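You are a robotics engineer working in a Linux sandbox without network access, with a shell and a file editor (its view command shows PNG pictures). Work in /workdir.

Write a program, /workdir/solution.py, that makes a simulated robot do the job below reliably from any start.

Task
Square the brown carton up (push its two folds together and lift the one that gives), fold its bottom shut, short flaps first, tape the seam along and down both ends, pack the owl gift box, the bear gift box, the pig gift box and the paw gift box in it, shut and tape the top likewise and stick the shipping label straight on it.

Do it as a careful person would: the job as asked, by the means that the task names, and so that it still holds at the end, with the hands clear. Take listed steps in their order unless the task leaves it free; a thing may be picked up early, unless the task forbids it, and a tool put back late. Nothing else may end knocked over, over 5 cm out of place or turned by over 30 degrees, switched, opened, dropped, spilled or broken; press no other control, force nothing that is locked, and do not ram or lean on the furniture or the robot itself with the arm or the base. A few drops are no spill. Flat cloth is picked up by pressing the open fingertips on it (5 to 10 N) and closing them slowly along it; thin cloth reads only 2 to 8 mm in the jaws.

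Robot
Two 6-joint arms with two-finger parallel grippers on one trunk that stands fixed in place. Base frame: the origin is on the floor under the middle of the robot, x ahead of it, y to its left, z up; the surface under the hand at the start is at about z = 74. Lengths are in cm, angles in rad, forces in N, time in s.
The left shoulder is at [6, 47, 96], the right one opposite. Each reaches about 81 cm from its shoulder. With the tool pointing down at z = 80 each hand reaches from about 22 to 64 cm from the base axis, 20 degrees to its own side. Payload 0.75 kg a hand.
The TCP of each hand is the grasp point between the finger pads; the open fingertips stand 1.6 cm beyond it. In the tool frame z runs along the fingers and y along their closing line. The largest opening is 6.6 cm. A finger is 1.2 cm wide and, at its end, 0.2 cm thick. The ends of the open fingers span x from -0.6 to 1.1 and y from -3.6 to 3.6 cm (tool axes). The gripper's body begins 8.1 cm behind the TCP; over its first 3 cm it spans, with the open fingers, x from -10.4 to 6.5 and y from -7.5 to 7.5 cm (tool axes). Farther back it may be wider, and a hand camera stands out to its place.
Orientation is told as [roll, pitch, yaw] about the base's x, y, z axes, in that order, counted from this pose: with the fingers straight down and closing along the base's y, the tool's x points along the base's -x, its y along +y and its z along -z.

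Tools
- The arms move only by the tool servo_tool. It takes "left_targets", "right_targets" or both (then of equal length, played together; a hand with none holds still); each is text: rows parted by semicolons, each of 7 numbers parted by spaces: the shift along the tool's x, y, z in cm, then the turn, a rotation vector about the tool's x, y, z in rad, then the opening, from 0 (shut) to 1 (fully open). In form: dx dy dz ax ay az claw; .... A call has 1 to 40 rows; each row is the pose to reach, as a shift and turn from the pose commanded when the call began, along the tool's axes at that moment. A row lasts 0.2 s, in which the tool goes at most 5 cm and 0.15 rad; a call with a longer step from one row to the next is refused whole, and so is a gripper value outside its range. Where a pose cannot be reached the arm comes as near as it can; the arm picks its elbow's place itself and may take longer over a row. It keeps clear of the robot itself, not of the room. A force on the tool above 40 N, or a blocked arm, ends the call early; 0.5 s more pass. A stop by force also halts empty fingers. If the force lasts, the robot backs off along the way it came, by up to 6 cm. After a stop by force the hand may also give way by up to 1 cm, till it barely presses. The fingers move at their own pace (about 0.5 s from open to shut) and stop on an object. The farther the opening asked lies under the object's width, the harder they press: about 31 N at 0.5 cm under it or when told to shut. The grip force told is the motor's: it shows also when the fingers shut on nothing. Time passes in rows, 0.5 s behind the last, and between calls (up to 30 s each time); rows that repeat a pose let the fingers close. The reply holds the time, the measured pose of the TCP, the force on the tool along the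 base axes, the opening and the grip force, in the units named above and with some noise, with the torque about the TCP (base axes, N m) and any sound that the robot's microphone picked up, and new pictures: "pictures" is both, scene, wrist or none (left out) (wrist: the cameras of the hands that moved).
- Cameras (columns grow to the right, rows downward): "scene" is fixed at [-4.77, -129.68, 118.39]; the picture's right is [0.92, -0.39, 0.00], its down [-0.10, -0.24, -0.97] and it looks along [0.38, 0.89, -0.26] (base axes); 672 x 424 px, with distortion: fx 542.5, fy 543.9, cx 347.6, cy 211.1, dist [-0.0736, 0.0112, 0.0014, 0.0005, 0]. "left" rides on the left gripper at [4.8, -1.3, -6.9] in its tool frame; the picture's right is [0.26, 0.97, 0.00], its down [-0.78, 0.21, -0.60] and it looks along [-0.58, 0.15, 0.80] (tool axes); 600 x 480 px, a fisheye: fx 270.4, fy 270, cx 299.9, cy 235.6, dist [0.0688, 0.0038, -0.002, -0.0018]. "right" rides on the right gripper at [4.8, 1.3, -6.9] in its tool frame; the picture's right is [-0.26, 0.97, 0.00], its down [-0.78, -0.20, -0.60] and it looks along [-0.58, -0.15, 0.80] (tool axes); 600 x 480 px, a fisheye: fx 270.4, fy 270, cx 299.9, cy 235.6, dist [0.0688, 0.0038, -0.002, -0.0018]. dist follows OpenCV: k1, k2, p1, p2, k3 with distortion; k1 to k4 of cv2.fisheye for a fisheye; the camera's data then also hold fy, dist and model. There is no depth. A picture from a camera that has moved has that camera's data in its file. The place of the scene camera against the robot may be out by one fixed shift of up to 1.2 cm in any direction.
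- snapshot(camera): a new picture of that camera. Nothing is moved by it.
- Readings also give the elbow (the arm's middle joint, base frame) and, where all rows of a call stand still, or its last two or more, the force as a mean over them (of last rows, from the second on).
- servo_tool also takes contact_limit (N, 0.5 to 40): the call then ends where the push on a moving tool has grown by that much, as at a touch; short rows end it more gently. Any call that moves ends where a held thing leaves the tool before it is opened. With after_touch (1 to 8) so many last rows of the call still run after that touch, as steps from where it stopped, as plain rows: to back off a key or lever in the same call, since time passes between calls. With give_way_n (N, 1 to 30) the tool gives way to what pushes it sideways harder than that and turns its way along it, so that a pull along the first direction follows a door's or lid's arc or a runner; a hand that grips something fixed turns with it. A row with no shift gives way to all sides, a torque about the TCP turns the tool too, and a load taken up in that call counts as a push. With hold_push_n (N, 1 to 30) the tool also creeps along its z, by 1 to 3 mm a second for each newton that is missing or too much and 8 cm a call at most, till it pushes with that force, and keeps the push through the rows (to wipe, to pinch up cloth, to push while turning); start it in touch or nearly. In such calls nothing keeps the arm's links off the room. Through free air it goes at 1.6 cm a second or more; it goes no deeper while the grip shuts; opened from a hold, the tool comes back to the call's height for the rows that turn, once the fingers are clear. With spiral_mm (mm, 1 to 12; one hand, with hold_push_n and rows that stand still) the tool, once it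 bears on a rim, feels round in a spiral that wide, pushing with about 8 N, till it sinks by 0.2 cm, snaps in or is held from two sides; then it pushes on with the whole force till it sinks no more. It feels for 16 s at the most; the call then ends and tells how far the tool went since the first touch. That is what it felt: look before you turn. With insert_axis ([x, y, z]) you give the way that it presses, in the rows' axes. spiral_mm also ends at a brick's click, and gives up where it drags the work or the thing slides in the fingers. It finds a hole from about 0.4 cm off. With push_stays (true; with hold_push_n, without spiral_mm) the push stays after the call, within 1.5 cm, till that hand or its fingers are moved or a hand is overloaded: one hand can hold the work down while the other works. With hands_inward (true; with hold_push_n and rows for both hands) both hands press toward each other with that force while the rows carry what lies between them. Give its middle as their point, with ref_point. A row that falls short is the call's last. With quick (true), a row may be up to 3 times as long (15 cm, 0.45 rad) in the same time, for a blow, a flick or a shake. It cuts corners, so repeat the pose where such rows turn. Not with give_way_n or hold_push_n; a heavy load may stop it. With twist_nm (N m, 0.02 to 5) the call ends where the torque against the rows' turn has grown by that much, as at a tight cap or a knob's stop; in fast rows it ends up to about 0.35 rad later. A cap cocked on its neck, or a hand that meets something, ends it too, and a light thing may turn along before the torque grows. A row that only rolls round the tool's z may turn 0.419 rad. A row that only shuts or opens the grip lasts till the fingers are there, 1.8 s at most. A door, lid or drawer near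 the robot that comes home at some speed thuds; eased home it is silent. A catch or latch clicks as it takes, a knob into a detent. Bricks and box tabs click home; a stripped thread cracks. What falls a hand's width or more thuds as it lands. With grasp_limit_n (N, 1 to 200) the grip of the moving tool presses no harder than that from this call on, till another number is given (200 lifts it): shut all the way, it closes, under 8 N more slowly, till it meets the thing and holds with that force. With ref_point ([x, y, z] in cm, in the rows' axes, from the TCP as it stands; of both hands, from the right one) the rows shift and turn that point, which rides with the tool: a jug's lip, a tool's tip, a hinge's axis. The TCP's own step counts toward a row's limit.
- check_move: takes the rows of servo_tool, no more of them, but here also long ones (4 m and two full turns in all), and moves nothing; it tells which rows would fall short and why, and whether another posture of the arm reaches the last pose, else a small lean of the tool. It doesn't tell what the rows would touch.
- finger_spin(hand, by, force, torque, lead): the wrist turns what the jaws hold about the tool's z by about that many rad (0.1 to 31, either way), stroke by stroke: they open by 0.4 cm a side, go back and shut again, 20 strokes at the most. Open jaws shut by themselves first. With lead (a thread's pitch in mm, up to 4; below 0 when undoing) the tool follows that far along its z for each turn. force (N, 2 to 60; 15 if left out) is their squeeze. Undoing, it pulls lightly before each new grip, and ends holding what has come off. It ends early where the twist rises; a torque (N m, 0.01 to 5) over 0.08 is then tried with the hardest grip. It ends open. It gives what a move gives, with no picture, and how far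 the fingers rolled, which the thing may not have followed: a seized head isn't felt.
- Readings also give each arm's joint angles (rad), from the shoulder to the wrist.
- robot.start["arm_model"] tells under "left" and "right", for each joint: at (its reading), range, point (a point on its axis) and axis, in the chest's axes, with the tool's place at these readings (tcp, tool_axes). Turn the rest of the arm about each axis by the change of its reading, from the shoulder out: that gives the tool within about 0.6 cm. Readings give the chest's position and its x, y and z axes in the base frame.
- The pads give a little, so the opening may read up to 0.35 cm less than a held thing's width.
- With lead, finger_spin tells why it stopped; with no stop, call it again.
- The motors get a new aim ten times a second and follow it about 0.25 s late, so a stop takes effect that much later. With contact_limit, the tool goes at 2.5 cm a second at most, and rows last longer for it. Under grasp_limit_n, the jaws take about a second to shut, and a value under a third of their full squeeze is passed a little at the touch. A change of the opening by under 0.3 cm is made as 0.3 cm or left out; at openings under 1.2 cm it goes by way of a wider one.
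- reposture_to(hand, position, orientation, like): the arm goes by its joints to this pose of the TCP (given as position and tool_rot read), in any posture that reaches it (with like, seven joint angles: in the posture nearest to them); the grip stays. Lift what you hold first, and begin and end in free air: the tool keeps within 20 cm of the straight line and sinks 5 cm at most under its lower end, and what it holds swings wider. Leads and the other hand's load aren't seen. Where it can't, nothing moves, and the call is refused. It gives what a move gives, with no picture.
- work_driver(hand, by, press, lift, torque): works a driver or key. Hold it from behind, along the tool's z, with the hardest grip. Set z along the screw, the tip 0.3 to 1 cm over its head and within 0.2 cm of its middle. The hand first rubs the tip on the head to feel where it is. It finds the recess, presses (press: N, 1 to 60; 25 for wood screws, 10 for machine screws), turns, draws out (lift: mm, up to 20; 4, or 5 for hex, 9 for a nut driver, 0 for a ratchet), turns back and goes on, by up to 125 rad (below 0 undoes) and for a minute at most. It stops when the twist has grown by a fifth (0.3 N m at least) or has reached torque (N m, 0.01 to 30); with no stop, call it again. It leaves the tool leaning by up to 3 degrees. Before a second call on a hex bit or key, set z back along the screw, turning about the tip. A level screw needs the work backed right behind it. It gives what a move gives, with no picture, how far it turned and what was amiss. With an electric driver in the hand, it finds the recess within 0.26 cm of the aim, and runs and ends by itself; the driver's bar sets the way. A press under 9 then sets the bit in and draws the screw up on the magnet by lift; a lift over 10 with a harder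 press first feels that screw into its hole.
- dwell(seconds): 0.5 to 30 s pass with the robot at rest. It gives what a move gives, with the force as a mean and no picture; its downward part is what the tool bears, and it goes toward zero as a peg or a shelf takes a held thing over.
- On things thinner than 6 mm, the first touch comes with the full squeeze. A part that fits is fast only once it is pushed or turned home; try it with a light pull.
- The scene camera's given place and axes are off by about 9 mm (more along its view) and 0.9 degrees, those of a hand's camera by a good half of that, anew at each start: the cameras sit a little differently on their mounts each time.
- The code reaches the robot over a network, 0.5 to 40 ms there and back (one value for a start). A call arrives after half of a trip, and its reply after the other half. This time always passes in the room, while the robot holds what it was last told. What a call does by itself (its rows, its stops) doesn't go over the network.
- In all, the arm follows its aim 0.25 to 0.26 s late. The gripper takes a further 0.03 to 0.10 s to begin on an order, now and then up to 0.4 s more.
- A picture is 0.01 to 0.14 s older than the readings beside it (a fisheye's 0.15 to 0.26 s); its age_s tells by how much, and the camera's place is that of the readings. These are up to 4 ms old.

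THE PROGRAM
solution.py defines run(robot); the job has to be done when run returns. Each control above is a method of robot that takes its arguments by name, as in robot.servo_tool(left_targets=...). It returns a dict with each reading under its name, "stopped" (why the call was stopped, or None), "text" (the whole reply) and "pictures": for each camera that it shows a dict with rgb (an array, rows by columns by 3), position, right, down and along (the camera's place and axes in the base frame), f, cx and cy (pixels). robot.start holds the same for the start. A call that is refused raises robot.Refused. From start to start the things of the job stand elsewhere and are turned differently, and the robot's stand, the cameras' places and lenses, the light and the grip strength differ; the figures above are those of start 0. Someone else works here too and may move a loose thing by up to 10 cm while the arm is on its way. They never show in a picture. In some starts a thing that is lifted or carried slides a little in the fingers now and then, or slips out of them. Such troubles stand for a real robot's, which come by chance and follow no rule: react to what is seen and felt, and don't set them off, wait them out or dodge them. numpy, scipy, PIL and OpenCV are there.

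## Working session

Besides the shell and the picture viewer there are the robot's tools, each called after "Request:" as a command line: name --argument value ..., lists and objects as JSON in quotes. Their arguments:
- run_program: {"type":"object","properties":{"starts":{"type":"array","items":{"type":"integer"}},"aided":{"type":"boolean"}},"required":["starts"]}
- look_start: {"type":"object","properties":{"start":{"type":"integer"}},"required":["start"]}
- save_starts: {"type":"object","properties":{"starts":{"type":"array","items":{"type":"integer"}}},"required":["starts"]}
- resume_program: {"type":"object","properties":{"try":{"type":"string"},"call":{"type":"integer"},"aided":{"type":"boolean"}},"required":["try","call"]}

Start 0 reads:
t: 0.0
left_position: [28.56, 3.83, 107.34]
left_tool_rot: [0.014, 0.009, -0.005]
left_wrist_force: [-0.1, 1.1, -0.8]
left_wrist_torque: [0.0, -0.01, -0.02]
left_width: 6.61
left_finger_force: 0.0
left_joint angles: [1.089, 0.527, 0.0, 0.763, 0.002, 1.869, 1.084]
left_elbow: [15.39, 29.1, 118.9]
right_position: [40.41, -38.67, 102.24]
right_tool_rot: [-0.005, 0.015, 0.002]
right_wrist_force: [0.3, -0.1, 0.3]
right_wrist_torque: [0.0, 0.01, -0.02]
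right_width: 6.61
right_finger_force: 0.1
right_joint angles: [0.239, 0.002, 0.0, 1.696, -0.002, 1.461, 0.236]
right_elbow: [11.8, -45.62, 126.0]
chest position: [0.0, 0.0, 96.01]
chest axes: [[1.0, 0.0, 0.0], [0.0, 1.0, 0.0], [0.0, 0.0, 1.0]]
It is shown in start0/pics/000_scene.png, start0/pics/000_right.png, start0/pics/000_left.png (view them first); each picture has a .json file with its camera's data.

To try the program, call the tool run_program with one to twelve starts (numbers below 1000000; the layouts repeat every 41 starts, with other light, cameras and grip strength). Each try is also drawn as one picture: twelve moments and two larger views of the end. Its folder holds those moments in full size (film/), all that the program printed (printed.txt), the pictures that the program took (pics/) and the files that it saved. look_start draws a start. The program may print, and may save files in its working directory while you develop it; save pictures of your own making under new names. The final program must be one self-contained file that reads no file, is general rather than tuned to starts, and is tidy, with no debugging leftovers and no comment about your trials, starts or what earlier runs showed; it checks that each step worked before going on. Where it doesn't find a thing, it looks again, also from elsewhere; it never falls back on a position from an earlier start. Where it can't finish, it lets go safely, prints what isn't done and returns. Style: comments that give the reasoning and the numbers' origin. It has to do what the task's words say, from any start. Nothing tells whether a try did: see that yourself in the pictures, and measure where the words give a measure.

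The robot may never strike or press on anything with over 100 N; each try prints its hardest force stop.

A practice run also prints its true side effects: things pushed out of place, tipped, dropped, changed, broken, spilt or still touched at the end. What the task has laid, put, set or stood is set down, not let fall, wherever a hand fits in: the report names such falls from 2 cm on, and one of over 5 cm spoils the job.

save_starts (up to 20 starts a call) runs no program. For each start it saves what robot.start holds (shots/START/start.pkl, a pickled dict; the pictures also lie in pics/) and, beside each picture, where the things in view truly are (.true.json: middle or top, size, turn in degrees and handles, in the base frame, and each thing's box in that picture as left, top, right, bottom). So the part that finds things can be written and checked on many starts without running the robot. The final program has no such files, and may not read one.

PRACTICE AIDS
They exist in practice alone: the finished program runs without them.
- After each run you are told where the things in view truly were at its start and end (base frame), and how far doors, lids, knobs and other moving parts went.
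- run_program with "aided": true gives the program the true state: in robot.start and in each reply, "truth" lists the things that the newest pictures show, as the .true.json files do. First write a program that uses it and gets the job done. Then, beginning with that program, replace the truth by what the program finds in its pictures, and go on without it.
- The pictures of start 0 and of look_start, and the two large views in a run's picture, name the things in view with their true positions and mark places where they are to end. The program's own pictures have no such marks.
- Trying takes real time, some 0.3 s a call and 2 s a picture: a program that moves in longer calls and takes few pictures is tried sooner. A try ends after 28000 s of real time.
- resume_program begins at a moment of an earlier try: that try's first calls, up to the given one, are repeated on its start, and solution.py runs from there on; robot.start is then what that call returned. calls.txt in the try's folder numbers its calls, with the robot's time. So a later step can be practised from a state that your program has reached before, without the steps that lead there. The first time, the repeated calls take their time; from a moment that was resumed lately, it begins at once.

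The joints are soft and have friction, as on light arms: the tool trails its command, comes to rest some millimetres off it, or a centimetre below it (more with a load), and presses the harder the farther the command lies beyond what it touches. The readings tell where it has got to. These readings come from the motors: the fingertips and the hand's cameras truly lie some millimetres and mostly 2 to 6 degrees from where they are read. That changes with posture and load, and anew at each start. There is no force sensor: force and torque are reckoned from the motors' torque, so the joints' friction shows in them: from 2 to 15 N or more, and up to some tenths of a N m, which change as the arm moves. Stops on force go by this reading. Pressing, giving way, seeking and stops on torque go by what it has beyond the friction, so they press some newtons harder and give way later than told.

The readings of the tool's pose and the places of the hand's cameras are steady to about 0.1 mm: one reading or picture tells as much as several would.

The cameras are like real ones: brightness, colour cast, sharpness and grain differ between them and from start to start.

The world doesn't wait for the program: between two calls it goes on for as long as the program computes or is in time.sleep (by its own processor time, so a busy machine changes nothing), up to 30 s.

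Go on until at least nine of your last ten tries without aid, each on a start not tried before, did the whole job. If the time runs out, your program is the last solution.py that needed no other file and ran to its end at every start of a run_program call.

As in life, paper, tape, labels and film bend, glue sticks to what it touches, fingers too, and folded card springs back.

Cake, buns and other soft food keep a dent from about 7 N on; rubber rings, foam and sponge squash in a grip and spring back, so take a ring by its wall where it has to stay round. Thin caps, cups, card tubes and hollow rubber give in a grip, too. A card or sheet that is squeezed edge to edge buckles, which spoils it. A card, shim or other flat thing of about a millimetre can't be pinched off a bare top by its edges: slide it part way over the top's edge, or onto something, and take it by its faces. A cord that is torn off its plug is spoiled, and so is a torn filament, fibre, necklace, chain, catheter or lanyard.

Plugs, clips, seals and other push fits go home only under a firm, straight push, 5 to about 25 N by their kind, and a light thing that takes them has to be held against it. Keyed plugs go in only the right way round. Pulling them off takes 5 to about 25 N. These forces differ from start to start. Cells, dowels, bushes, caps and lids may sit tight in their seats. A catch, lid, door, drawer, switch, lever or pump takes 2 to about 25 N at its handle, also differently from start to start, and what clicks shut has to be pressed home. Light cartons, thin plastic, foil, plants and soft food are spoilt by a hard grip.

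```bash
cd /workdir; ls -laR . | head -50; cat start0/pics/*.json; nproc; free -g; python3 -V
```

```text
.:
total 16
drwxr-xr-x  4 agent agent 4096 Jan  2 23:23 .
drwxr-xr-x 22 root  root  4096 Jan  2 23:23 ..
drwxr-xr-x  2 agent agent 4096 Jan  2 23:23 pics
drwxr-xr-x  3 agent agent 4096 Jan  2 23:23 start0

./pics:
total 8
drwxr-xr-x 2 agent agent 4096 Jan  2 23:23 .
drwxr-xr-x 4 agent agent 4096 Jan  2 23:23 ..

./start0:
total 12
drwxr-xr-x 3 agent agent 4096 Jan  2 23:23 .
drwxr-xr-x 4 agent agent 4096 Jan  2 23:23 ..
drwxr-xr-x 2 agent agent 4096 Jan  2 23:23 pics

./start0/pics:
total 1232
drwxr-xr-x 2 agent agent   4096 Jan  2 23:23 .
drwxr-xr-x 3 agent agent   4096 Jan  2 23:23 ..
-rw-r--r-- 1 agent agent    269 Jan  1  1970 000_left.json
-rw-r--r-- 1 agent agent 441236 Jan  1  1970 000_left.png
-rw-r--r-- 1 agent agent    275 Jan  1  1970 000_right.json
-rw-r--r-- 1 agent agent 391177 Jan  1  1970 000_right.png
-rw-r--r-- 1 agent agent    276 Jan  1  1970 000_scene.json
-rw-r--r-- 1 agent agent 403596 Jan  1  1970 000_scene.png
{"position": [23.7, 2.41, 114.29], "right": [-0.2509, 0.9678, 0.0166], "down": [0.7822, 0.1927, 0.5924], "along": [0.5702, 0.1616, -0.8055], "f": 270.4, "cx": 299.9, "cy": 235.6, "fy": 270.0, "dist": [0.0688, 0.0038, -0.002, -0.0018], "model": "fisheye", "age_s": 0.22}{"position": [35.71, -37.47, 109.04], "right": [0.2536, 0.9673, -0.0092], "down": [0.7862, -0.2006, 0.5846], "along": [0.5636, -0.1555, -0.8113], "f": 270.4, "cx": 299.9, "cy": 235.6, "fy": 270.0, "dist": [0.0688, 0.0038, -0.002, -0.0018], "model": "fisheye", "age_s": 0.188}{"position": [-4.77, -129.68, 118.39], "right": [0.9211, -0.3894, 0.0], "down": [-0.1008, -0.2385, -0.9659], "along": [0.3761, 0.8897, -0.2589], "f": 542.5, "cx": 347.6, "cy": 211.1, "fy": 543.9, "dist":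 [-0.0736, 0.0112, 0.0014, 0.0005, 0], "model": "radial", "age_s": 0.017}2
               total        used        free      shared  buff/cache   available
Mem:               3           0           3           0           0           3
Swap:              0           0           0
Python 3.13.15
```

View /workdir/start0/pics/000_scene.png

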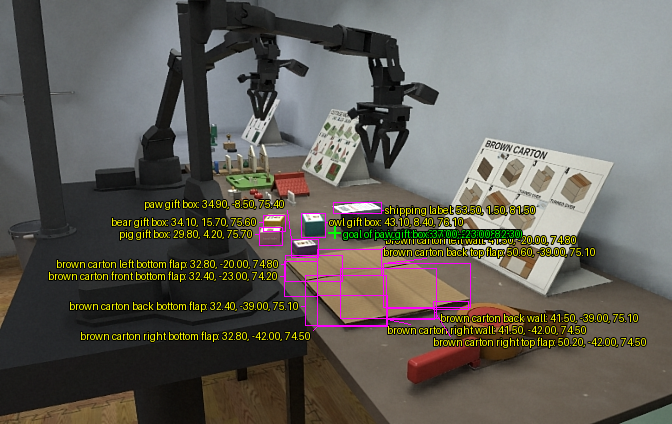

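View /workdir/start0/pics/000_right.png

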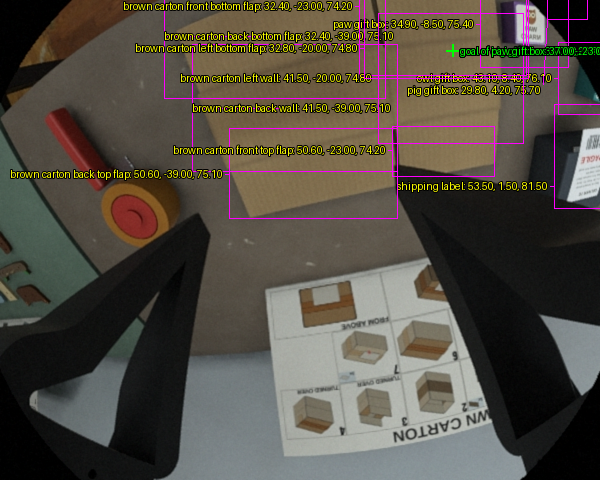

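View /workdir/start0/pics/000_left.png

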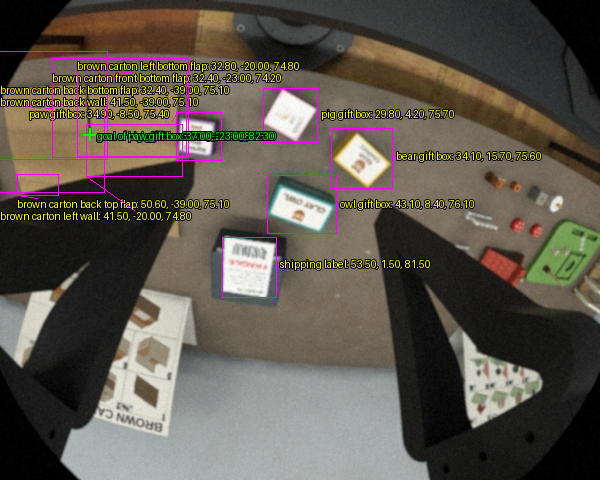

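Request:
save_starts --starts '[0,1,2,3,4,5,6,7,8,9,10,11,12,13,14,15,16,17,18,19]'

```text
shots/0: start.pkl, pics/000_scene.true.json, pics/000_right.true.json, pics/000_left.true.json
shots/1: start.pkl, pics/000_scene.true.json, pics/000_right.true.json, pics/000_left.true.json
shots/2: start.pkl, pics/000_scene.true.json, pics/000_right.true.json, pics/000_left.true.json
shots/3: start.pkl, pics/000_scene.true.json, pics/000_right.true.json, pics/000_left.true.json
shots/4: start.pkl, pics/000_scene.true.json, pics/000_right.true.json, pics/000_left.true.json
shots/5: start.pkl, pics/000_scene.true.json, pics/000_right.true.json, pics/000_left.true.json
shots/6: start.pkl, pics/000_scene.true.json, pics/000_right.true.json, pics/000_left.true.json
shots/7: start.pkl, pics/000_scene.true.json, pics/000_right.true.json, pics/000_left.true.json
shots/8: start.pkl, pics/000_scene.true.json, pics/000_right.true.json, pics/000_left.true.json
shots/9: start.pkl, pics/000_scene.true.json, pics/000_right.true.json, pics/000_left.true.json
shots/10: start.pkl, pics/000_scene.true.json, pics/000_right.true.json, pics/000_left.true.json
shots/11: start.pkl, pics/000_scene.true.json, pics/000_right.true.json, pics/000_left.true.json
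shots/12: start.pkl, pics/000_scene.true.json, pics/000_right.true.json, pics/000_left.true.json
shots/13: start.pkl, pics/000_scene.true.json, pics/000_right.true.json, pics/000_left.true.json
shots/14: start.pkl, pics/000_scene.true.json, pics/000_right.true.json, pics/000_left.true.json
shots/15: start.pkl, pics/000_scene.true.json, pics/000_right.true.json, pics/000_left.true.json
shots/16: start.pkl, pics/000_scene.true.json, pics/000_right.true.json, pics/000_left.true.json
shots/17: start.pkl, pics/000_scene.true.json, pics/000_right.true.json, pics/000_left.true.json
shots/18: start.pkl, pics/000_scene.true.json, pics/000_right.true.json, pics/000_left.true.json
shots/19: start.pkl, pics/000_scene.true.json, pics/000_right.true.json, pics/000_left.true.json
```

```bash
cd /workdir; ls -R shots | head -30; cat shots/0/pics/*scene*.true.json
```

```text
shots:
0
1
10
11
12
13
14
15
16
17
18
19
2
3
4
5
6
7
8
9

shots/0:
pics
start.pkl

shots/0/pics:
000_left.json
000_left.png
000_left.true.json
{"time_s": 0.0, "things": [{"name": "owl gift box", "centre": [43.1, 8.4, 76.1], "size": [9.2, 5.4, 4.2], "yaw": -102.0, "tilt": 0, "foot_top_z": [74.0, 78.2], "box": [301, 213, 325, 237]}, {"name": "brown carton inside", "top": [37.0, -23.0, 82.3], "size": [20.8, 14.8], "yaw": -90.0}, {"name": "bear gift box", "centre": [34.1, 15.7, 75.6], "size": [7.0, 5.0, 3.2], "yaw": -117.0, "tilt": 0, "foot_top_z": [74.0, 77.2], "box": [263, 215, 285, 231]}, {"name": "pig gift box", "centre": [29.8, 4.2, 75.7], "size": [5.2, 5.2, 3.4], "yaw": 160.0, "tilt": 0, "foot_top_z": [74.0, 77.4], "box": [259, 227, 282, 245]}, {"name": "paw gift box", "centre": [34.9, -8.5, 75.4], "size": [5.2, 5.2, 2.8], "yaw": 88.0, "tilt": 0, "foot_top_z": [74.0, 76.8], "box": [291, 239, 318, 257]}, {"name":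 "shipping label", "centre": [53.5, 1.5, 81.5], "size": [7.6, 11.4, 0.0], "yaw": -90.0, "tilt": 0, "foot_top_z": [81.4, 81.6], "box": [333, 202, 381, 213]}, {"name": "brown carton back wall", "centre": [41.5, -39.0, 75.1], "moves": "turns", "axis": [-1.0, 0.0, 0.0], "pivot": [41.5, -50.0, 74.9], "now": 178.0, "shut_open": [90.0, 0.0], "box": [340, 268, 436, 318]}, {"name": "brown carton right wall", "centre": [41.5, -42.0, 74.5], "moves": "turns", "axis": [-1.0, 0.0, 0.0], "pivot": [41.5, -34.0, 74.3], "now": 2.0, "shut_open": [90.0, 0.0], "box": [387, 308, 434, 319]}, {"name": "brown carton back bottom flap", "centre": [32.4, -39.0, 75.1], "handles": [[29.1, -42.6, 75.1]], "moves": "turns", "axis": [0.0, -1.0, 0.0], "pivot": [36.4, -39.0, 75.1], "now": 0.0, "shut_open": [90.0, 0.0], "box": [305, 275, 386, 325]}, {"name": "brown carton back top flap", "centre": [50.6, -39.0, 75.1], "handles": [[53.9, -39.0, 75.1]], "moves": "turns", "axis": [0.0, 1.0, 0.0], "pivot": [46.6, -39.0, 75.1], "now": 0.0, "shut_open": [90.0, 0.0], "box": [383, 263, 470, 307]}, {"name": "brown carton right bottom flap", "centre": [32.8, -42.0, 74.5], "handles": [[29.5, -39.4, 74.4]], "moves": "turns", "axis": [0.0, 1.0, -0.03], "pivot": [36.8, -42.0, 74.5], "now": -0.0, "shut_open": [90.0, 0.0], "box": [317, 295, 387, 326]}, {"name": "brown carton right top flap", "centre": [50.2, -42.0, 74.5], "handles": [[53.5, -42.0, 74.5]], "moves": "turns", "axis": [0.0, -1.0, 0.03], "pivot": [46.2, -42.0, 74.5], "now": -0.0, "shut_open": [90.0, 0.0], "box": [433, 301, 468, 309]}, {"name": "brown carton front bottom flap", "centre": [32.4, -23.0, 74.2], "handles": [[29.1, -19.4, 74.2]], "moves": "turns", "axis": [0.0, 1.0, 0.0], "pivot": [36.4, -23.0, 74.2], "now": 0.0, "shut_open": [90.0, 0.0], "box": [284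, 261, 317, 296]}, {"name": "brown carton left wall", "centre": [41.5, -20.0, 74.8], "moves": "turns", "axis": [-1.0, 0.0, 0.0], "pivot": [41.5, -28.0, 74.9], "now": 2.0, "shut_open": [90.0, 0.0], "box": [317, 249, 381, 275]}, {"name": "brown carton front top flap", "centre": [50.6, -23.0, 74.2], "handles": [[53.9, -23.0, 74.2]], "moves": "turns", "axis": [0.0, -1.0, 0.0], "pivot": [46.6, -23.0, 74.2], "now": 0.0, "shut_open": [90.0, 0.0]}, {"name": "brown carton left bottom flap", "centre": [32.8, -20.0, 74.8], "handles": [[29.5, -22.6, 74.9]], "moves": "turns", "axis": [0.0, -1.0, 0.03], "pivot": [36.8, -20.0, 74.8], "now": 0.0, "shut_open": [90.0, 0.0], "box": [285, 255, 342, 281]}]}
```

```bash
cd /workdir; mkdir -p tmp; cat > tmp/dump.py <<'E'
import json,pickle,sys
import numpy as np
s=pickle.load(open('shots/0/start.pkl','rb'))
for k,v in s.items():
    if k=='pictures':
        for c,p in v.items(): print(c,{a:(b.shape if a=='rgb' else b) for a,b in p.items()})
    else: print(k,repr(v))
for i in range(20):
    T={}
    for c in ('scene','left','right'):
        for t in json.load(open(f'shots/{i}/pics/000_{c}.true.json'))['things']:
            T[t['name']]=t
    print(i)
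    for n,t in T.items():
        if 'flap' in n or 'wall' in n:
            if 'back wall' not in n: continue
        print('   ',{k:v for k,v in t.items() if k not in('box','tilt','foot_top_z')})
E
python3 tmp/dump.py
```

```text
stopped None
text 't: 0.0\nleft_position: [28.56, 3.83, 107.34]\nleft_tool_rot: [0.014, 0.009, -0.005]\nleft_wrist_force: [-0.1, 1.1, -0.8]\nleft_wrist_torque: [0.0, -0.01, -0.02]\nleft_width: 6.61\nleft_finger_force: 0.0\nleft_joint angles: [1.089, 0.527, 0.0, 0.763, 0.002, 1.869, 1.084]\nleft_elbow: [15.39, 29.1, 118.9]\nright_position: [40.41, -38.67, 102.24]\nright_tool_rot: [-0.005, 0.015, 0.002]\nright_wrist_force: [0.3, -0.1, 0.3]\nright_wrist_torque: [0.0, 0.01, -0.02]\nright_width: 6.61\nright_finger_force: 0.1\nright_joint angles: [0.239, 0.002, 0.0, 1.696, -0.002, 1.461, 0.236]\nright_elbow: [11.8, -45.62, 126.0]\nchest position: [0.0, 0.0, 96.01]\nchest axes: [[1.0, 0.0, 0.0], [0.0, 1.0, 0.0], [0.0, 0.0, 1.0]]'
t 0.0
left_position [28.56, 3.83, 107.34]
left_tool_rot [0.014, 0.009, -0.005]
left_wrist_force [-0.1, 1.1, -0.8]
left_wrist_torque [0.0, -0.01, -0.02]
left_width 6.61
left_finger_force 0.0
left_joint angles [1.089, 0.527, 0.0, 0.763, 0.002, 1.869, 1.084]
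left_elbow [15.39, 29.1, 118.9]
right_position [40.41, -38.67, 102.24]
right_tool_rot [-0.005, 0.015, 0.002]
right_wrist_force [0.3, -0.1, 0.3]
right_wrist_torque [0.0, 0.01, -0.02]
right_width 6.61
right_finger_force 0.1
right_joint angles [0.239, 0.002, 0.0, 1.696, -0.002, 1.461, 0.236]
right_elbow [11.8, -45.62, 126.0]
chest position [0.0, 0.0, 96.01]
chest axes [[1.0, 0.0, 0.0], [0.0, 1.0, 0.0], [0.0, 0.0, 1.0]]
scene {'position': array([  -4.77, -129.68,  118.39]), 'right': array([ 0.9211, -0.3894,  0.    ]), 'down': array([-0.1008, -0.2385, -0.9659]), 'along': array([ 0.3761,  0.8897, -0.2589]), 'f': 542.5, 'cx': 347.6, 'cy': 211.1, 'fy': 543.9, 'dist': array([-0.0736,  0.0112,  0.0014,  0.0005,  0.    ]), 'model': 'radial', 'age_s': 0.017, 'rgb': (424, 672, 3)}
right {'position': array([ 35.71, -37.47, 109.04]), 'right': array([ 0.2536,  0.9673, -0.0092]), 'down': array([ 0.7862, -0.2006,  0.5846]), 'along': array([ 0.5636, -0.1555, -0.8113]), 'f': 270.4, 'cx': 299.9, 'cy': 235.6, 'fy': 270.0, 'dist': array([ 0.0688,  0.0038, -0.002 , -0.0018]), 'model': 'fisheye', 'age_s': 0.188, 'rgb': (480, 600, 3)}
left {'position': array([ 23.7 ,   2.41, 114.29]), 'right': array([-0.2509,  0.9678,  0.0166]), 'down': array([0.7822, 0.1927, 0.5924]), 'along': array([ 0.5702,  0.1616, -0.8055]), 'f': 270.4, 'cx': 299.9, 'cy': 235.6, 'fy': 270.0, 'dist': array([ 0.0688,  0.0038, -0.002 , -0.0018]), 'model': 'fisheye', 'age_s': 0.22, 'rgb': (480, 600, 3)}
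arm_model {'left': {'at': [1.08891, 0.52622, 0.0, 0.76201, 0.00122, 1.8696, 1.08315], 'range': [[-3.05433, 3.05433], [-1.81514, 1.22173], [0.0, 0.0], [0.03491, 3.10669], [-3.05433, 3.05433], [-1.8326, 2.19911], [-3.05433, 3.05433]], 'point': [[6.0, 47.0, -4.8], [6.0, 47.0, 0.0], [6.0, 47.0, 0.0], [15.37, 29.08, 22.95], [24.27, 12.06, 28.52], [28.72, 3.55, 31.31], [28.63, 3.7, 20.84]], 'axis': [[0.0, 0.0, -1.0], [0.8861, 0.4634, 0.0], [0.0, 0.0, 0.0], [0.8861, 0.4634, 0.0], [-0.4451, 0.851, -0.2787], [0.8863, 0.4631, -0.0012], [0.0086, -0.0139, 0.9999]], 'slides': [False, False, False, False, False, False, False], 'tcp': [28.56, 3.83, 11.34], 'tool_axes': [[-1.0, 0.0053, 0.0079], [0.0054, 0.9999, 0.0139], [-0.0078, 0.0139, -0.9999]]}, 'right': {'at': [0.23841, 0.0014, 0.0, 1.69681, -0.00209, 1.46067, 0.23579], 'range': [[-3.05433, 3.05433], [-1.81514, 1.22173], [0.0, 0.0], [0.03491, 3.10669], [-3.05433, 3.05433], [-1.8326, 2.19911], [-3.05433, 3.05433]], 'point': [[6.0, -47.0, -4.81], [6.0, -47.0, 0.0], [6.0, -47.0, 0.0], [11.82, -45.58, 29.99], [31.1, -40.9, 27.45], [40.74, -38.56, 26.18], [40.57, -38.62, 15.71]], 'axis': [[0.0, 0.0, 1.0], [-0.2362, 0.9717, 0.0], [0.0, 0.0, 0.0], [-0.2362, 0.9717, 0.0], [0.9638, 0.2343, -0.127], [-0.2364, 0.9716, -0.002], [-0.0163, -0.006, -0.9998]], 'slides': [False, False, False, False, False, False, False], 'tcp': [40.42, -38.68, 6.21], 'tool_axes': [[-0.9999, -0.0021, 0.0156], [-0.0022, 1.0, -0.006], [-0.0155, -0.006, -0.9999]]}}
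0
    {'name': 'owl gift box', 'centre': [43.1, 8.4, 76.1], 'size': [9.2, 5.4, 4.2], 'yaw': -102.0}
    {'name': 'brown carton inside', 'top': [37.0, -23.0, 82.3], 'size': [20.8, 14.8], 'yaw': -90.0}
    {'name': 'bear gift box', 'centre': [34.1, 15.7, 75.6], 'size': [7.0, 5.0, 3.2], 'yaw': -117.0}
    {'name': 'pig gift box', 'centre': [29.8, 4.2, 75.7], 'size': [5.2, 5.2, 3.4], 'yaw': 160.0}
    {'name': 'paw gift box', 'centre': [34.9, -8.5, 75.4], 'size': [5.2, 5.2, 2.8], 'yaw': 88.0}
    {'name': 'shipping label', 'centre': [53.5, 1.5, 81.5], 'size': [7.6, 11.4, 0.0], 'yaw': -90.0}
    {'name': 'brown carton back wall', 'centre': [41.5, -39.0, 75.1], 'moves': 'turns', 'axis': [-1.0, 0.0, 0.0], 'pivot': [41.5, -50.0, 74.9], 'now': 178.0, 'shut_open': [90.0, 0.0]}
1
    {'name': 'brown carton', 'centre': [41.8, -12.4, 74.2], 'size': [22.0, 10.1, 0.4], 'yaw': -94.0}
    {'name': 'owl gift box', 'centre': [33.5, 9.5, 76.1], 'size': [9.2, 5.4, 4.2], 'yaw': -108.0}
    {'name': 'brown carton inside', 'top': [37.3, -12.1, 82.3], 'size': [20.8, 14.8], 'yaw': -94.0}
    {'name': 'bear gift box', 'centre': [29.3, 21.4, 75.6], 'size': [7.0, 5.0, 3.2], 'yaw': -172.0}
    {'name': 'pig gift box', 'centre': [43.7, 15.4, 75.7], 'size': [5.2, 5.2, 3.4], 'yaw': 78.0}
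    {'name': 'paw gift box', 'centre': [54.3, 4.4, 75.4], 'size': [5.2, 5.2, 2.8], 'yaw': -23.0}
    {'name': 'shipping label', 'centre': [53.1, 19.8, 81.5], 'size': [7.6, 11.4, 0.0], 'yaw': -77.0}
    {'name': 'brown carton back wall', 'centre': [40.8, -28.3, 75.1], 'moves': 'turns', 'axis': [-1.0, 0.06, 0.0], 'pivot': [40.1, -39.3, 74.9], 'now': 178.0, 'shut_open': [90.0, 0.0]}
    {'name': 'label feeder', 'centre': [55.6, 20.4, 77.7], 'size': [12.0, 11.8, 7.5], 'yaw': -77.0}
2
    {'name': 'brown carton', 'centre': [51.5, -18.0, 74.2], 'size': [22.0, 10.1, 0.4], 'yaw': -90.0}
    {'name': 'owl gift box', 'centre': [53.6, -0.2, 76.1], 'size': [9.2, 5.4, 4.2], 'yaw': -90.0}
    {'name': 'brown carton inside', 'top': [47.0, -18.0, 82.3], 'size': [20.8, 14.8], 'yaw': -90.0}
    {'name': 'bear gift box', 'centre': [46.4, 17.4, 75.6], 'size': [7.0, 5.0, 3.2], 'yaw': -177.0}
    {'name': 'pig gift box', 'centre': [59.1, 17.7, 75.7], 'size': [5.2, 5.2, 3.4], 'yaw': 119.0}
    {'name': 'paw gift box', 'centre': [45.8, 4.8, 75.4], 'size': [5.2, 5.2, 2.8], 'yaw': -158.0}
    {'name': 'shipping label', 'centre': [63.5, 6.5, 81.5], 'size': [7.6, 11.4, 0.0], 'yaw': -90.0}
    {'name': 'brown carton back wall', 'centre': [51.5, -34.0, 75.1], 'moves': 'turns', 'axis': [-1.0, 0.0, 0.0], 'pivot': [51.5, -45.0, 74.9], 'now': 178.0, 'shut_open': [90.0, 0.0]}
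3
    {'name': 'owl gift box', 'centre': [32.9, 21.6, 76.1], 'size': [9.2, 5.4, 4.2], 'yaw': -75.0}
    {'name': 'brown carton inside', 'top': [36.6, -12.7, 82.3], 'size': [20.8, 14.8], 'yaw': -101.0}
    {'name': 'bear gift box', 'centre': [44.7, 23.4, 75.6], 'size': [7.0, 5.0, 3.2], 'yaw': -155.0}
    {'name': 'pig gift box', 'centre': [41.6, 9.2, 75.7], 'size': [5.2, 5.2, 3.4], 'yaw': 67.0}
    {'name': 'paw gift box', 'centre': [30.1, 8.1, 75.4], 'size': [5.2, 5.2, 2.8], 'yaw': -163.0}
    {'name': 'shipping label', 'centre': [60.6, 5.4, 81.5], 'size': [7.6, 11.4, 0.0], 'yaw': -90.0}
    {'name': 'brown carton back wall', 'centre': [37.9, -29.2, 75.1], 'moves': 'turns', 'axis': [-0.98, 0.19, 0.0], 'pivot': [35.8, -40.0, 74.9], 'now': 178.0, 'shut_open': [90.0, 0.0]}
4
    {'name': 'brown carton', 'centre': [44.0, -28.0, 74.2], 'size': [22.0, 10.1, 0.4], 'yaw': -84.0}
    {'name': 'owl gift box', 'centre': [35.2, 3.2, 76.1], 'size': [9.2, 5.4, 4.2], 'yaw': 95.0}
    {'name': 'brown carton inside', 'top': [39.5, -28.5, 82.3], 'size': [20.8, 14.8], 'yaw': -84.0}
    {'name': 'bear gift box', 'centre': [30.4, 14.3, 75.6], 'size': [7.0, 5.0, 3.2], 'yaw': 10.0}
    {'name': 'pig gift box', 'centre': [45.0, -1.7, 75.7], 'size': [5.2, 5.2, 3.4], 'yaw': 117.0}
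    {'name': 'paw gift box', 'centre': [43.5, 10.8, 75.4], 'size': [5.2, 5.2, 2.8], 'yaw': -100.0}
    {'name': 'shipping label', 'centre': [56.4, -0.1, 81.5], 'size': [7.6, 11.4, 0.0], 'yaw': -119.0}
    {'name': 'brown carton back wall', 'centre': [45.6, -43.9, 75.1], 'moves': 'turns', 'axis': [-0.99, -0.1, 0.0], 'pivot': [46.8, -54.9, 74.9], 'now': 178.0, 'shut_open': [90.0, 0.0]}
5
    {'name': 'brown carton', 'centre': [49.2, -14.0, 74.2], 'size': [22.0, 10.1, 0.4], 'yaw': -124.0}
    {'name': 'owl gift box', 'centre': [47.6, 19.4, 76.1], 'size': [9.2, 5.4, 4.2], 'yaw': -109.0}
    {'name': 'brown carton inside', 'top': [45.5, -11.5, 82.3], 'size': [20.8, 14.8], 'yaw': -124.0}
    {'name': 'bear gift box', 'centre': [35.5, 23.8, 75.6], 'size': [7.0, 5.0, 3.2], 'yaw': 82.0}
    {'name': 'pig gift box', 'centre': [39.8, 8.0, 75.7], 'size': [5.2, 5.2, 3.4], 'yaw': 44.0}
    {'name': 'paw gift box', 'centre': [29.6, 0.4, 75.4], 'size': [5.2, 5.2, 2.8], 'yaw': 175.0}
    {'name': 'shipping label', 'centre': [57.2, 7.9, 81.5], 'size': [7.6, 11.4, 0.0], 'yaw': -96.0}
    {'name': 'brown carton back wall', 'centre': [40.3, -27.3, 75.1], 'moves': 'turns', 'axis': [-0.83, 0.56, 0.0], 'pivot': [34.2, -36.4, 74.9], 'now': 178.0, 'shut_open': [90.0, 0.0]}
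    {'name': 'label feeder', 'centre': [59.8, 7.6, 77.7], 'size': [12.0, 11.8, 7.5], 'yaw': -96.0}
6
    {'name': 'brown carton', 'centre': [45.6, -7.8, 74.2], 'size': [22.0, 10.1, 0.4], 'yaw': -72.0}
    {'name': 'owl gift box', 'centre': [44.1, 33.7, 76.1], 'size': [9.2, 5.4, 4.2], 'yaw': 160.0}
    {'name': 'brown carton inside', 'top': [41.3, -9.2, 82.3], 'size': [20.8, 14.8], 'yaw': -72.0}
    {'name': 'bear gift box', 'centre': [37.2, 18.2, 75.6], 'size': [7.0, 5.0, 3.2], 'yaw': -119.0}
    {'name': 'pig gift box', 'centre': [52.2, 16.1, 75.7], 'size': [5.2, 5.2, 3.4], 'yaw': 73.0}
    {'name': 'paw gift box', 'centre': [45.3, 23.8, 75.4], 'size': [5.2, 5.2, 2.8], 'yaw': 89.0}
    {'name': 'shipping label', 'centre': [56.4, 29.9, 81.5], 'size': [7.6, 11.4, 0.0], 'yaw': -111.0}
    {'name': 'label feeder', 'centre': [58.9, 28.9, 77.7], 'size': [12.0, 11.8, 7.5], 'yaw': -111.0}
    {'name': 'brown carton back wall', 'centre': [50.6, -22.9, 75.1], 'moves': 'turns', 'axis': [-0.95, -0.32, 0.0], 'pivot': [54.1, -33.4, 74.9], 'now': 178.0, 'shut_open': [90.0, 0.0]}
7
    {'name': 'brown carton', 'centre': [41.5, -18.0, 74.2], 'size': [22.0, 10.1, 0.4], 'yaw': -90.0}
    {'name': 'owl gift box', 'centre': [45.4, 19.7, 76.1], 'size': [9.2, 5.4, 4.2], 'yaw': 169.0}
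    {'name': 'brown carton inside', 'top': [37.0, -18.0, 82.3], 'size': [20.8, 14.8], 'yaw': -90.0}
    {'name': 'bear gift box', 'centre': [30.8, 16.7, 75.6], 'size': [7.0, 5.0, 3.2], 'yaw': 104.0}
    {'name': 'pig gift box', 'centre': [44.1, -1.3, 75.7], 'size': [5.2, 5.2, 3.4], 'yaw': 10.0}
    {'name': 'paw gift box', 'centre': [41.7, 8.1, 75.4], 'size': [5.2, 5.2, 2.8], 'yaw': -12.0}
    {'name': 'shipping label', 'centre': [53.5, 6.5, 81.5], 'size': [7.6, 11.4, 0.0], 'yaw': -90.0}
    {'name': 'brown carton back wall', 'centre': [41.5, -34.0, 75.1], 'moves': 'turns', 'axis': [-1.0, 0.0, 0.0], 'pivot': [41.5, -45.0, 74.9], 'now': 178.0, 'shut_open': [90.0, 0.0]}
8
    {'name': 'brown carton', 'centre': [44.3, -10.8, 74.2], 'size': [22.0, 10.1, 0.4], 'yaw': -95.0}
    {'name': 'owl gift box', 'centre': [41.6, 24.2, 76.1], 'size': [9.2, 5.4, 4.2], 'yaw': 133.0}
    {'name': 'brown carton inside', 'top': [39.9, -10.4, 82.3], 'size': [20.8, 14.8], 'yaw': -95.0}
    {'name': 'bear gift box', 'centre': [30.2, 13.1, 75.6], 'size': [7.0, 5.0, 3.2], 'yaw': 39.0}
    {'name': 'pig gift box', 'centre': [41.3, 10.2, 75.7], 'size': [5.2, 5.2, 3.4], 'yaw': -43.0}
    {'name': 'paw gift box', 'centre': [26.9, 3.4, 75.4], 'size': [5.2, 5.2, 2.8], 'yaw': 172.0}
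    {'name': 'shipping label', 'centre': [54.5, 17.5, 81.5], 'size': [7.6, 11.4, 0.0], 'yaw': -101.0}
    {'name': 'brown carton back wall', 'centre': [43.0, -26.7, 75.1], 'moves': 'turns', 'axis': [-1.0, 0.08, 0.0], 'pivot': [42.1, -37.7, 74.9], 'now': 178.0, 'shut_open': [90.0, 0.0]}
    {'name': 'label feeder', 'centre': [57.0, 17.0, 77.7], 'size': [12.0, 11.8, 7.5], 'yaw': -101.0}
9
    {'name': 'brown carton', 'centre': [50.0, -22.9, 74.2], 'size': [22.0, 10.1, 0.4], 'yaw': -98.0}
    {'name': 'owl gift box', 'centre': [31.7, -5.3, 76.1], 'size': [9.2, 5.4, 4.2], 'yaw': -3.0}
    {'name': 'brown carton inside', 'top': [45.6, -22.3, 82.3], 'size': [20.8, 14.8], 'yaw': -98.0}
    {'name': 'bear gift box', 'centre': [29.0, 9.8, 75.6], 'size': [7.0, 5.0, 3.2], 'yaw': -96.0}
    {'name': 'pig gift box', 'centre': [43.8, -4.8, 75.7], 'size': [5.2, 5.2, 3.4], 'yaw': -158.0}
    {'name': 'paw gift box', 'centre': [45.1, 11.2, 75.4], 'size': [5.2, 5.2, 2.8], 'yaw': 50.0}
    {'name': 'shipping label', 'centre': [55.0, 1.4, 81.5], 'size': [7.6, 11.4, 0.0], 'yaw': -97.0}
    {'name': 'brown carton back wall', 'centre': [47.9, -38.7, 75.1], 'moves': 'turns', 'axis': [-0.99, 0.13, 0.0], 'pivot': [46.4, -49.6, 74.9], 'now': 178.0, 'shut_open': [90.0, 0.0]}
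10
    {'name': 'brown carton', 'centre': [41.5, -13.0, 74.2], 'size': [22.0, 10.1, 0.4], 'yaw': -90.0}
    {'name': 'owl gift box', 'centre': [29.3, 5.0, 76.1], 'size': [9.2, 5.4, 4.2], 'yaw': 2.0}
    {'name': 'brown carton inside', 'top': [37.0, -13.0, 82.3], 'size': [20.8, 14.8], 'yaw': -90.0}
    {'name': 'bear gift box', 'centre': [32.2, 15.9, 75.6], 'size': [7.0, 5.0, 3.2], 'yaw': 68.0}
    {'name': 'pig gift box', 'centre': [30.9, 27.3, 75.7], 'size': [5.2, 5.2, 3.4], 'yaw': 110.0}
    {'name': 'paw gift box', 'centre': [41.6, 4.5, 75.4], 'size': [5.2, 5.2, 2.8], 'yaw': -83.0}
    {'name': 'shipping label', 'centre': [53.5, 11.5, 81.5], 'size': [7.6, 11.4, 0.0], 'yaw': -90.0}
    {'name': 'brown carton back wall', 'centre': [41.5, -29.0, 75.1], 'moves': 'turns', 'axis': [-1.0, 0.0, 0.0], 'pivot': [41.5, -40.0, 74.9], 'now': 178.0, 'shut_open': [90.0, 0.0]}
    {'name': 'label feeder', 'centre': [56.1, 11.5, 77.7], 'size': [12.0, 11.8, 7.5], 'yaw': -90.0}
11
    {'name': 'brown carton', 'centre': [38.7, -21.7, 74.2], 'size': [22.0, 10.1, 0.4], 'yaw': -66.0}
    {'name': 'owl gift box', 'centre': [39.7, 21.0, 76.1], 'size': [9.2, 5.4, 4.2], 'yaw': -83.0}
    {'name': 'brown carton inside', 'top': [34.7, -23.5, 82.3], 'size': [20.8, 14.8], 'yaw': -66.0}
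    {'name': 'bear gift box', 'centre': [30.7, 11.9, 75.6], 'size': [7.0, 5.0, 3.2], 'yaw': -129.0}
    {'name': 'pig gift box', 'centre': [34.7, 31.2, 75.7], 'size': [5.2, 5.2, 3.4], 'yaw': -66.0}
    {'name': 'paw gift box', 'centre': [34.1, 1.0, 75.4], 'size': [5.2, 5.2, 2.8], 'yaw': -74.0}
    {'name': 'shipping label', 'centre': [43.2, 4.0, 81.5], 'size': [7.6, 11.4, 0.0], 'yaw': -84.0}
    {'name': 'label feeder', 'centre': [45.7, 4.3, 77.7], 'size': [12.0, 11.8, 7.5], 'yaw': -84.0}
    {'name': 'brown carton back wall', 'centre': [45.3, -36.3, 75.1], 'moves': 'turns', 'axis': [-0.91, -0.41, 0.0], 'pivot': [49.7, -46.3, 74.9], 'now': 178.0, 'shut_open': [90.0, 0.0]}
12
    {'name': 'owl gift box', 'centre': [38.2, 13.8, 76.1], 'size': [9.2, 5.4, 4.2], 'yaw': -116.0}
    {'name': 'brown carton inside', 'top': [41.6, -26.9, 82.3], 'size': [20.8, 14.8], 'yaw': -87.0}
    {'name': 'bear gift box', 'centre': [27.1, 4.7, 75.6], 'size': [7.0, 5.0, 3.2], 'yaw': 105.0}
    {'name': 'pig gift box', 'centre': [44.4, -7.4, 75.7], 'size': [5.2, 5.2, 3.4], 'yaw': 113.0}
    {'name': 'paw gift box', 'centre': [27.5, -18.2, 75.4], 'size': [5.2, 5.2, 2.8], 'yaw': 1.0}
    {'name': 'shipping label', 'centre': [53.9, -4.2, 81.5], 'size': [7.6, 11.4, 0.0], 'yaw': -91.0}
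    {'name': 'brown carton back wall', 'centre': [46.9, -42.6, 75.1], 'moves': 'turns', 'axis': [-1.0, -0.06, 0.0], 'pivot': [47.5, -53.6, 74.9], 'now': 178.0, 'shut_open': [90.0, 0.0]}
    {'name': 'red tape gun', 'centre': [46.8, -64.6, 76.9], 'size': [30.7, 12.5, 5.8], 'yaw': 33.0, 'handles': [[39.9, -71.1, 76.9]]}
13
    {'name': 'brown carton', 'centre': [36.3, -23.8, 74.2], 'size': [22.0, 10.1, 0.4], 'yaw': -82.0}
    {'name': 'owl gift box', 'centre': [43.2, 9.7, 76.1], 'size': [9.2, 5.4, 4.2], 'yaw': 14.0}
    {'name': 'brown carton inside', 'top': [31.9, -24.4, 82.3], 'size': [20.8, 14.8], 'yaw': -82.0}
    {'name': 'bear gift box', 'centre': [42.0, 22.0, 75.6], 'size': [7.0, 5.0, 3.2], 'yaw': 56.0}
    {'name': 'pig gift box', 'centre': [45.0, -3.2, 75.7], 'size': [5.2, 5.2, 3.4], 'yaw': -63.0}
    {'name': 'paw gift box', 'centre': [32.4, 5.5, 75.4], 'size': [5.2, 5.2, 2.8], 'yaw': -32.0}
    {'name': 'shipping label', 'centre': [56.0, 1.1, 81.5], 'size': [7.6, 11.4, 0.0], 'yaw': -83.0}
    {'name': 'label feeder', 'centre': [58.6, 1.4, 77.7], 'size': [12.0, 11.8, 7.5], 'yaw': -83.0}
    {'name': 'brown carton back wall', 'centre': [38.6, -39.6, 75.1], 'moves': 'turns', 'axis': [-0.99, -0.14, 0.0], 'pivot': [40.1, -50.5, 74.9], 'now': 178.0, 'shut_open': [90.0, 0.0]}
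14
    {'name': 'brown carton', 'centre': [41.5, -18.0, 74.2], 'size': [22.0, 10.1, 0.4], 'yaw': -90.0}
    {'name': 'owl gift box', 'centre': [42.4, 16.2, 76.1], 'size': [9.2, 5.4, 4.2], 'yaw': -176.0}
    {'name': 'brown carton inside', 'top': [37.0, -18.0, 82.3], 'size': [20.8, 14.8], 'yaw': -90.0}
    {'name': 'bear gift box', 'centre': [30.8, -2.0, 75.6], 'size': [7.0, 5.0, 3.2], 'yaw': -24.0}
    {'name': 'pig gift box', 'centre': [40.9, 6.4, 75.7], 'size': [5.2, 5.2, 3.4], 'yaw': 92.0}
    {'name': 'paw gift box', 'centre': [45.2, -1.5, 75.4], 'size': [5.2, 5.2, 2.8], 'yaw': 167.0}
    {'name': 'shipping label', 'centre': [53.5, 6.5, 81.5], 'size': [7.6, 11.4, 0.0], 'yaw': -90.0}
    {'name': 'brown carton back wall', 'centre': [41.5, -34.0, 75.1], 'moves': 'turns', 'axis': [-1.0, 0.0, 0.0], 'pivot': [41.5, -45.0, 74.9], 'now': 178.0, 'shut_open': [90.0, 0.0]}
15
    {'name': 'brown carton', 'centre': [46.5, -13.0, 74.2], 'size': [22.0, 10.1, 0.4], 'yaw': -90.0}
    {'name': 'owl gift box', 'centre': [47.3, 23.8, 76.1], 'size': [9.2, 5.4, 4.2], 'yaw': 1.0}
    {'name': 'brown carton inside', 'top': [42.0, -13.0, 82.3], 'size': [20.8, 14.8], 'yaw': -90.0}
    {'name': 'bear gift box', 'centre': [35.6, 27.5, 75.6], 'size': [7.0, 5.0, 3.2], 'yaw': -23.0}
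    {'name': 'pig gift box', 'centre': [50.2, 6.4, 75.7], 'size': [5.2, 5.2, 3.4], 'yaw': -76.0}
    {'name': 'paw gift box', 'centre': [35.2, 7.8, 75.4], 'size': [5.2, 5.2, 2.8], 'yaw': 81.0}
    {'name': 'shipping label', 'centre': [58.5, 11.5, 81.5], 'size': [7.6, 11.4, 0.0], 'yaw': -90.0}
    {'name': 'label feeder', 'centre': [61.1, 11.5, 77.7], 'size': [12.0, 11.8, 7.5], 'yaw': -90.0}
    {'name': 'brown carton back wall', 'centre': [46.5, -29.0, 75.1], 'moves': 'turns', 'axis': [-1.0, 0.0, 0.0], 'pivot': [46.5, -40.0, 74.9], 'now': 178.0, 'shut_open': [90.0, 0.0]}
16
    {'name': 'brown carton', 'centre': [40.6, -7.4, 74.2], 'size': [22.0, 10.1, 0.4], 'yaw': -103.0}
    {'name': 'owl gift box', 'centre': [35.8, 28.1, 76.1], 'size': [9.2, 5.4, 4.2], 'yaw': -113.0}
    {'name': 'brown carton inside', 'top': [36.3, -6.4, 82.3], 'size': [20.8, 14.8], 'yaw': -103.0}
    {'name': 'bear gift box', 'centre': [26.8, 28.5, 75.6], 'size': [7.0, 5.0, 3.2], 'yaw': -78.0}
    {'name': 'pig gift box', 'centre': [41.0, 12.7, 75.7], 'size': [5.2, 5.2, 3.4], 'yaw': -110.0}
    {'name': 'paw gift box', 'centre': [31.7, 13.2, 75.4], 'size': [5.2, 5.2, 2.8], 'yaw': -90.0}
    {'name': 'shipping label', 'centre': [48.9, 24.8, 81.5], 'size': [7.6, 11.4, 0.0], 'yaw': -59.0}
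    {'name': 'label feeder', 'centre': [51.1, 26.2, 77.7], 'size': [12.0, 11.8, 7.5], 'yaw': -59.0}
    {'name': 'brown carton back wall', 'centre': [37.0, -23.0, 75.1], 'moves': 'turns', 'axis': [-0.97, 0.23, 0.0], 'pivot': [34.5, -33.7, 74.9], 'now': 178.0, 'shut_open': [90.0, 0.0]}
17
    {'name': 'owl gift box', 'centre': [34.2, 18.6, 76.1], 'size': [9.2, 5.4, 4.2], 'yaw': -57.0}
    {'name': 'brown carton inside', 'top': [47.2, -17.2, 82.3], 'size': [20.8, 14.8], 'yaw': -130.0}
    {'name': 'bear gift box', 'centre': [38.6, 2.4, 75.6], 'size': [7.0, 5.0, 3.2], 'yaw': 79.0}
    {'name': 'pig gift box', 'centre': [28.9, -9.7, 75.7], 'size': [5.2, 5.2, 3.4], 'yaw': -159.0}
    {'name': 'paw gift box', 'centre': [28.8, -1.4, 75.4], 'size': [5.2, 5.2, 2.8], 'yaw': -179.0}
    {'name': 'shipping label', 'centre': [48.6, 7.0, 81.5], 'size': [7.6, 11.4, 0.0], 'yaw': -109.0}
    {'name': 'brown carton back wall', 'centre': [40.4, -32.3, 75.1], 'moves': 'turns', 'axis': [-0.77, 0.64, 0.0], 'pivot': [33.3, -40.7, 74.9], 'now': 178.0, 'shut_open': [90.0, 0.0]}
    {'name': 'label feeder', 'centre': [51.1, 6.1, 77.7], 'size': [12.0, 11.8, 7.5], 'yaw': -109.0}
18
    {'name': 'brown carton', 'centre': [46.5, -13.0, 74.2], 'size': [22.0, 10.1, 0.4], 'yaw': -90.0}
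    {'name': 'owl gift box', 'centre': [49.5, 10.6, 76.1], 'size': [9.2, 5.4, 4.2], 'yaw': 104.0}
    {'name': 'brown carton inside', 'top': [42.0, -13.0, 82.3], 'size': [20.8, 14.8], 'yaw': -90.0}
    {'name': 'bear gift box', 'centre': [48.0, 21.0, 75.6], 'size': [7.0, 5.0, 3.2], 'yaw': -149.0}
    {'name': 'pig gift box', 'centre': [36.9, 7.4, 75.7], 'size': [5.2, 5.2, 3.4], 'yaw': -16.0}
    {'name': 'paw gift box', 'centre': [38.5, 27.8, 75.4], 'size': [5.2, 5.2, 2.8], 'yaw': -40.0}
    {'name': 'shipping label', 'centre': [58.5, 11.5, 81.5], 'size': [7.6, 11.4, 0.0], 'yaw': -90.0}
    {'name': 'label feeder', 'centre': [61.1, 11.5, 77.7], 'size': [12.0, 11.8, 7.5], 'yaw': -90.0}
    {'name': 'brown carton back wall', 'centre': [46.5, -29.0, 75.1], 'moves': 'turns', 'axis': [-1.0, 0.0, 0.0], 'pivot': [46.5, -40.0, 74.9], 'now': 178.0, 'shut_open': [90.0, 0.0]}
19
    {'name': 'owl gift box', 'centre': [40.8, 17.5, 76.1], 'size': [9.2, 5.4, 4.2], 'yaw': -82.0}
    {'name': 'brown carton inside', 'top': [42.0, -13.0, 82.3], 'size': [20.8, 14.8], 'yaw': -90.0}
    {'name': 'bear gift box', 'centre': [39.4, 27.8, 75.6], 'size': [7.0, 5.0, 3.2], 'yaw': -79.0}
    {'name': 'pig gift box', 'centre': [49.0, 7.4, 75.7], 'size': [5.2, 5.2, 3.4], 'yaw': 56.0}
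    {'name': 'paw gift box', 'centre': [36.1, 7.4, 75.4], 'size': [5.2, 5.2, 2.8], 'yaw': 85.0}
    {'name': 'shipping label', 'centre': [58.5, 11.5, 81.5], 'size': [7.6, 11.4, 0.0], 'yaw': -90.0}
    {'name': 'brown carton back wall', 'centre': [46.5, -29.0, 75.1], 'moves': 'turns', 'axis': [-1.0, 0.0, 0.0], 'pivot': [46.5, -40.0, 74.9], 'now': 178.0, 'shut_open': [90.0, 0.0]}
    {'name': 'label feeder', 'centre': [61.1, 11.5, 77.7], 'size': [12.0, 11.8, 7.5], 'yaw': -90.0}
```

```bash
cd /workdir; python3 -c "
from PIL import Image
im=Image.open('shots/0/pics/000_scene.png'); im.resize((1680,1060),Image.LANCZOS).save('tmp/a.png')
im=Image.open('shots/0/pics/000_right.png'); im.rotate(180).resize((1500,1200),Image.LANCZOS).save('tmp/b.png')
im=Image.open('shots/0/pics/000_left.png'); im.rotate(180).resize((1500,1200),Image.LANCZOS).save('tmp/c.png')
"; pip list 2>/dev/null
```

```text
(no output)
```

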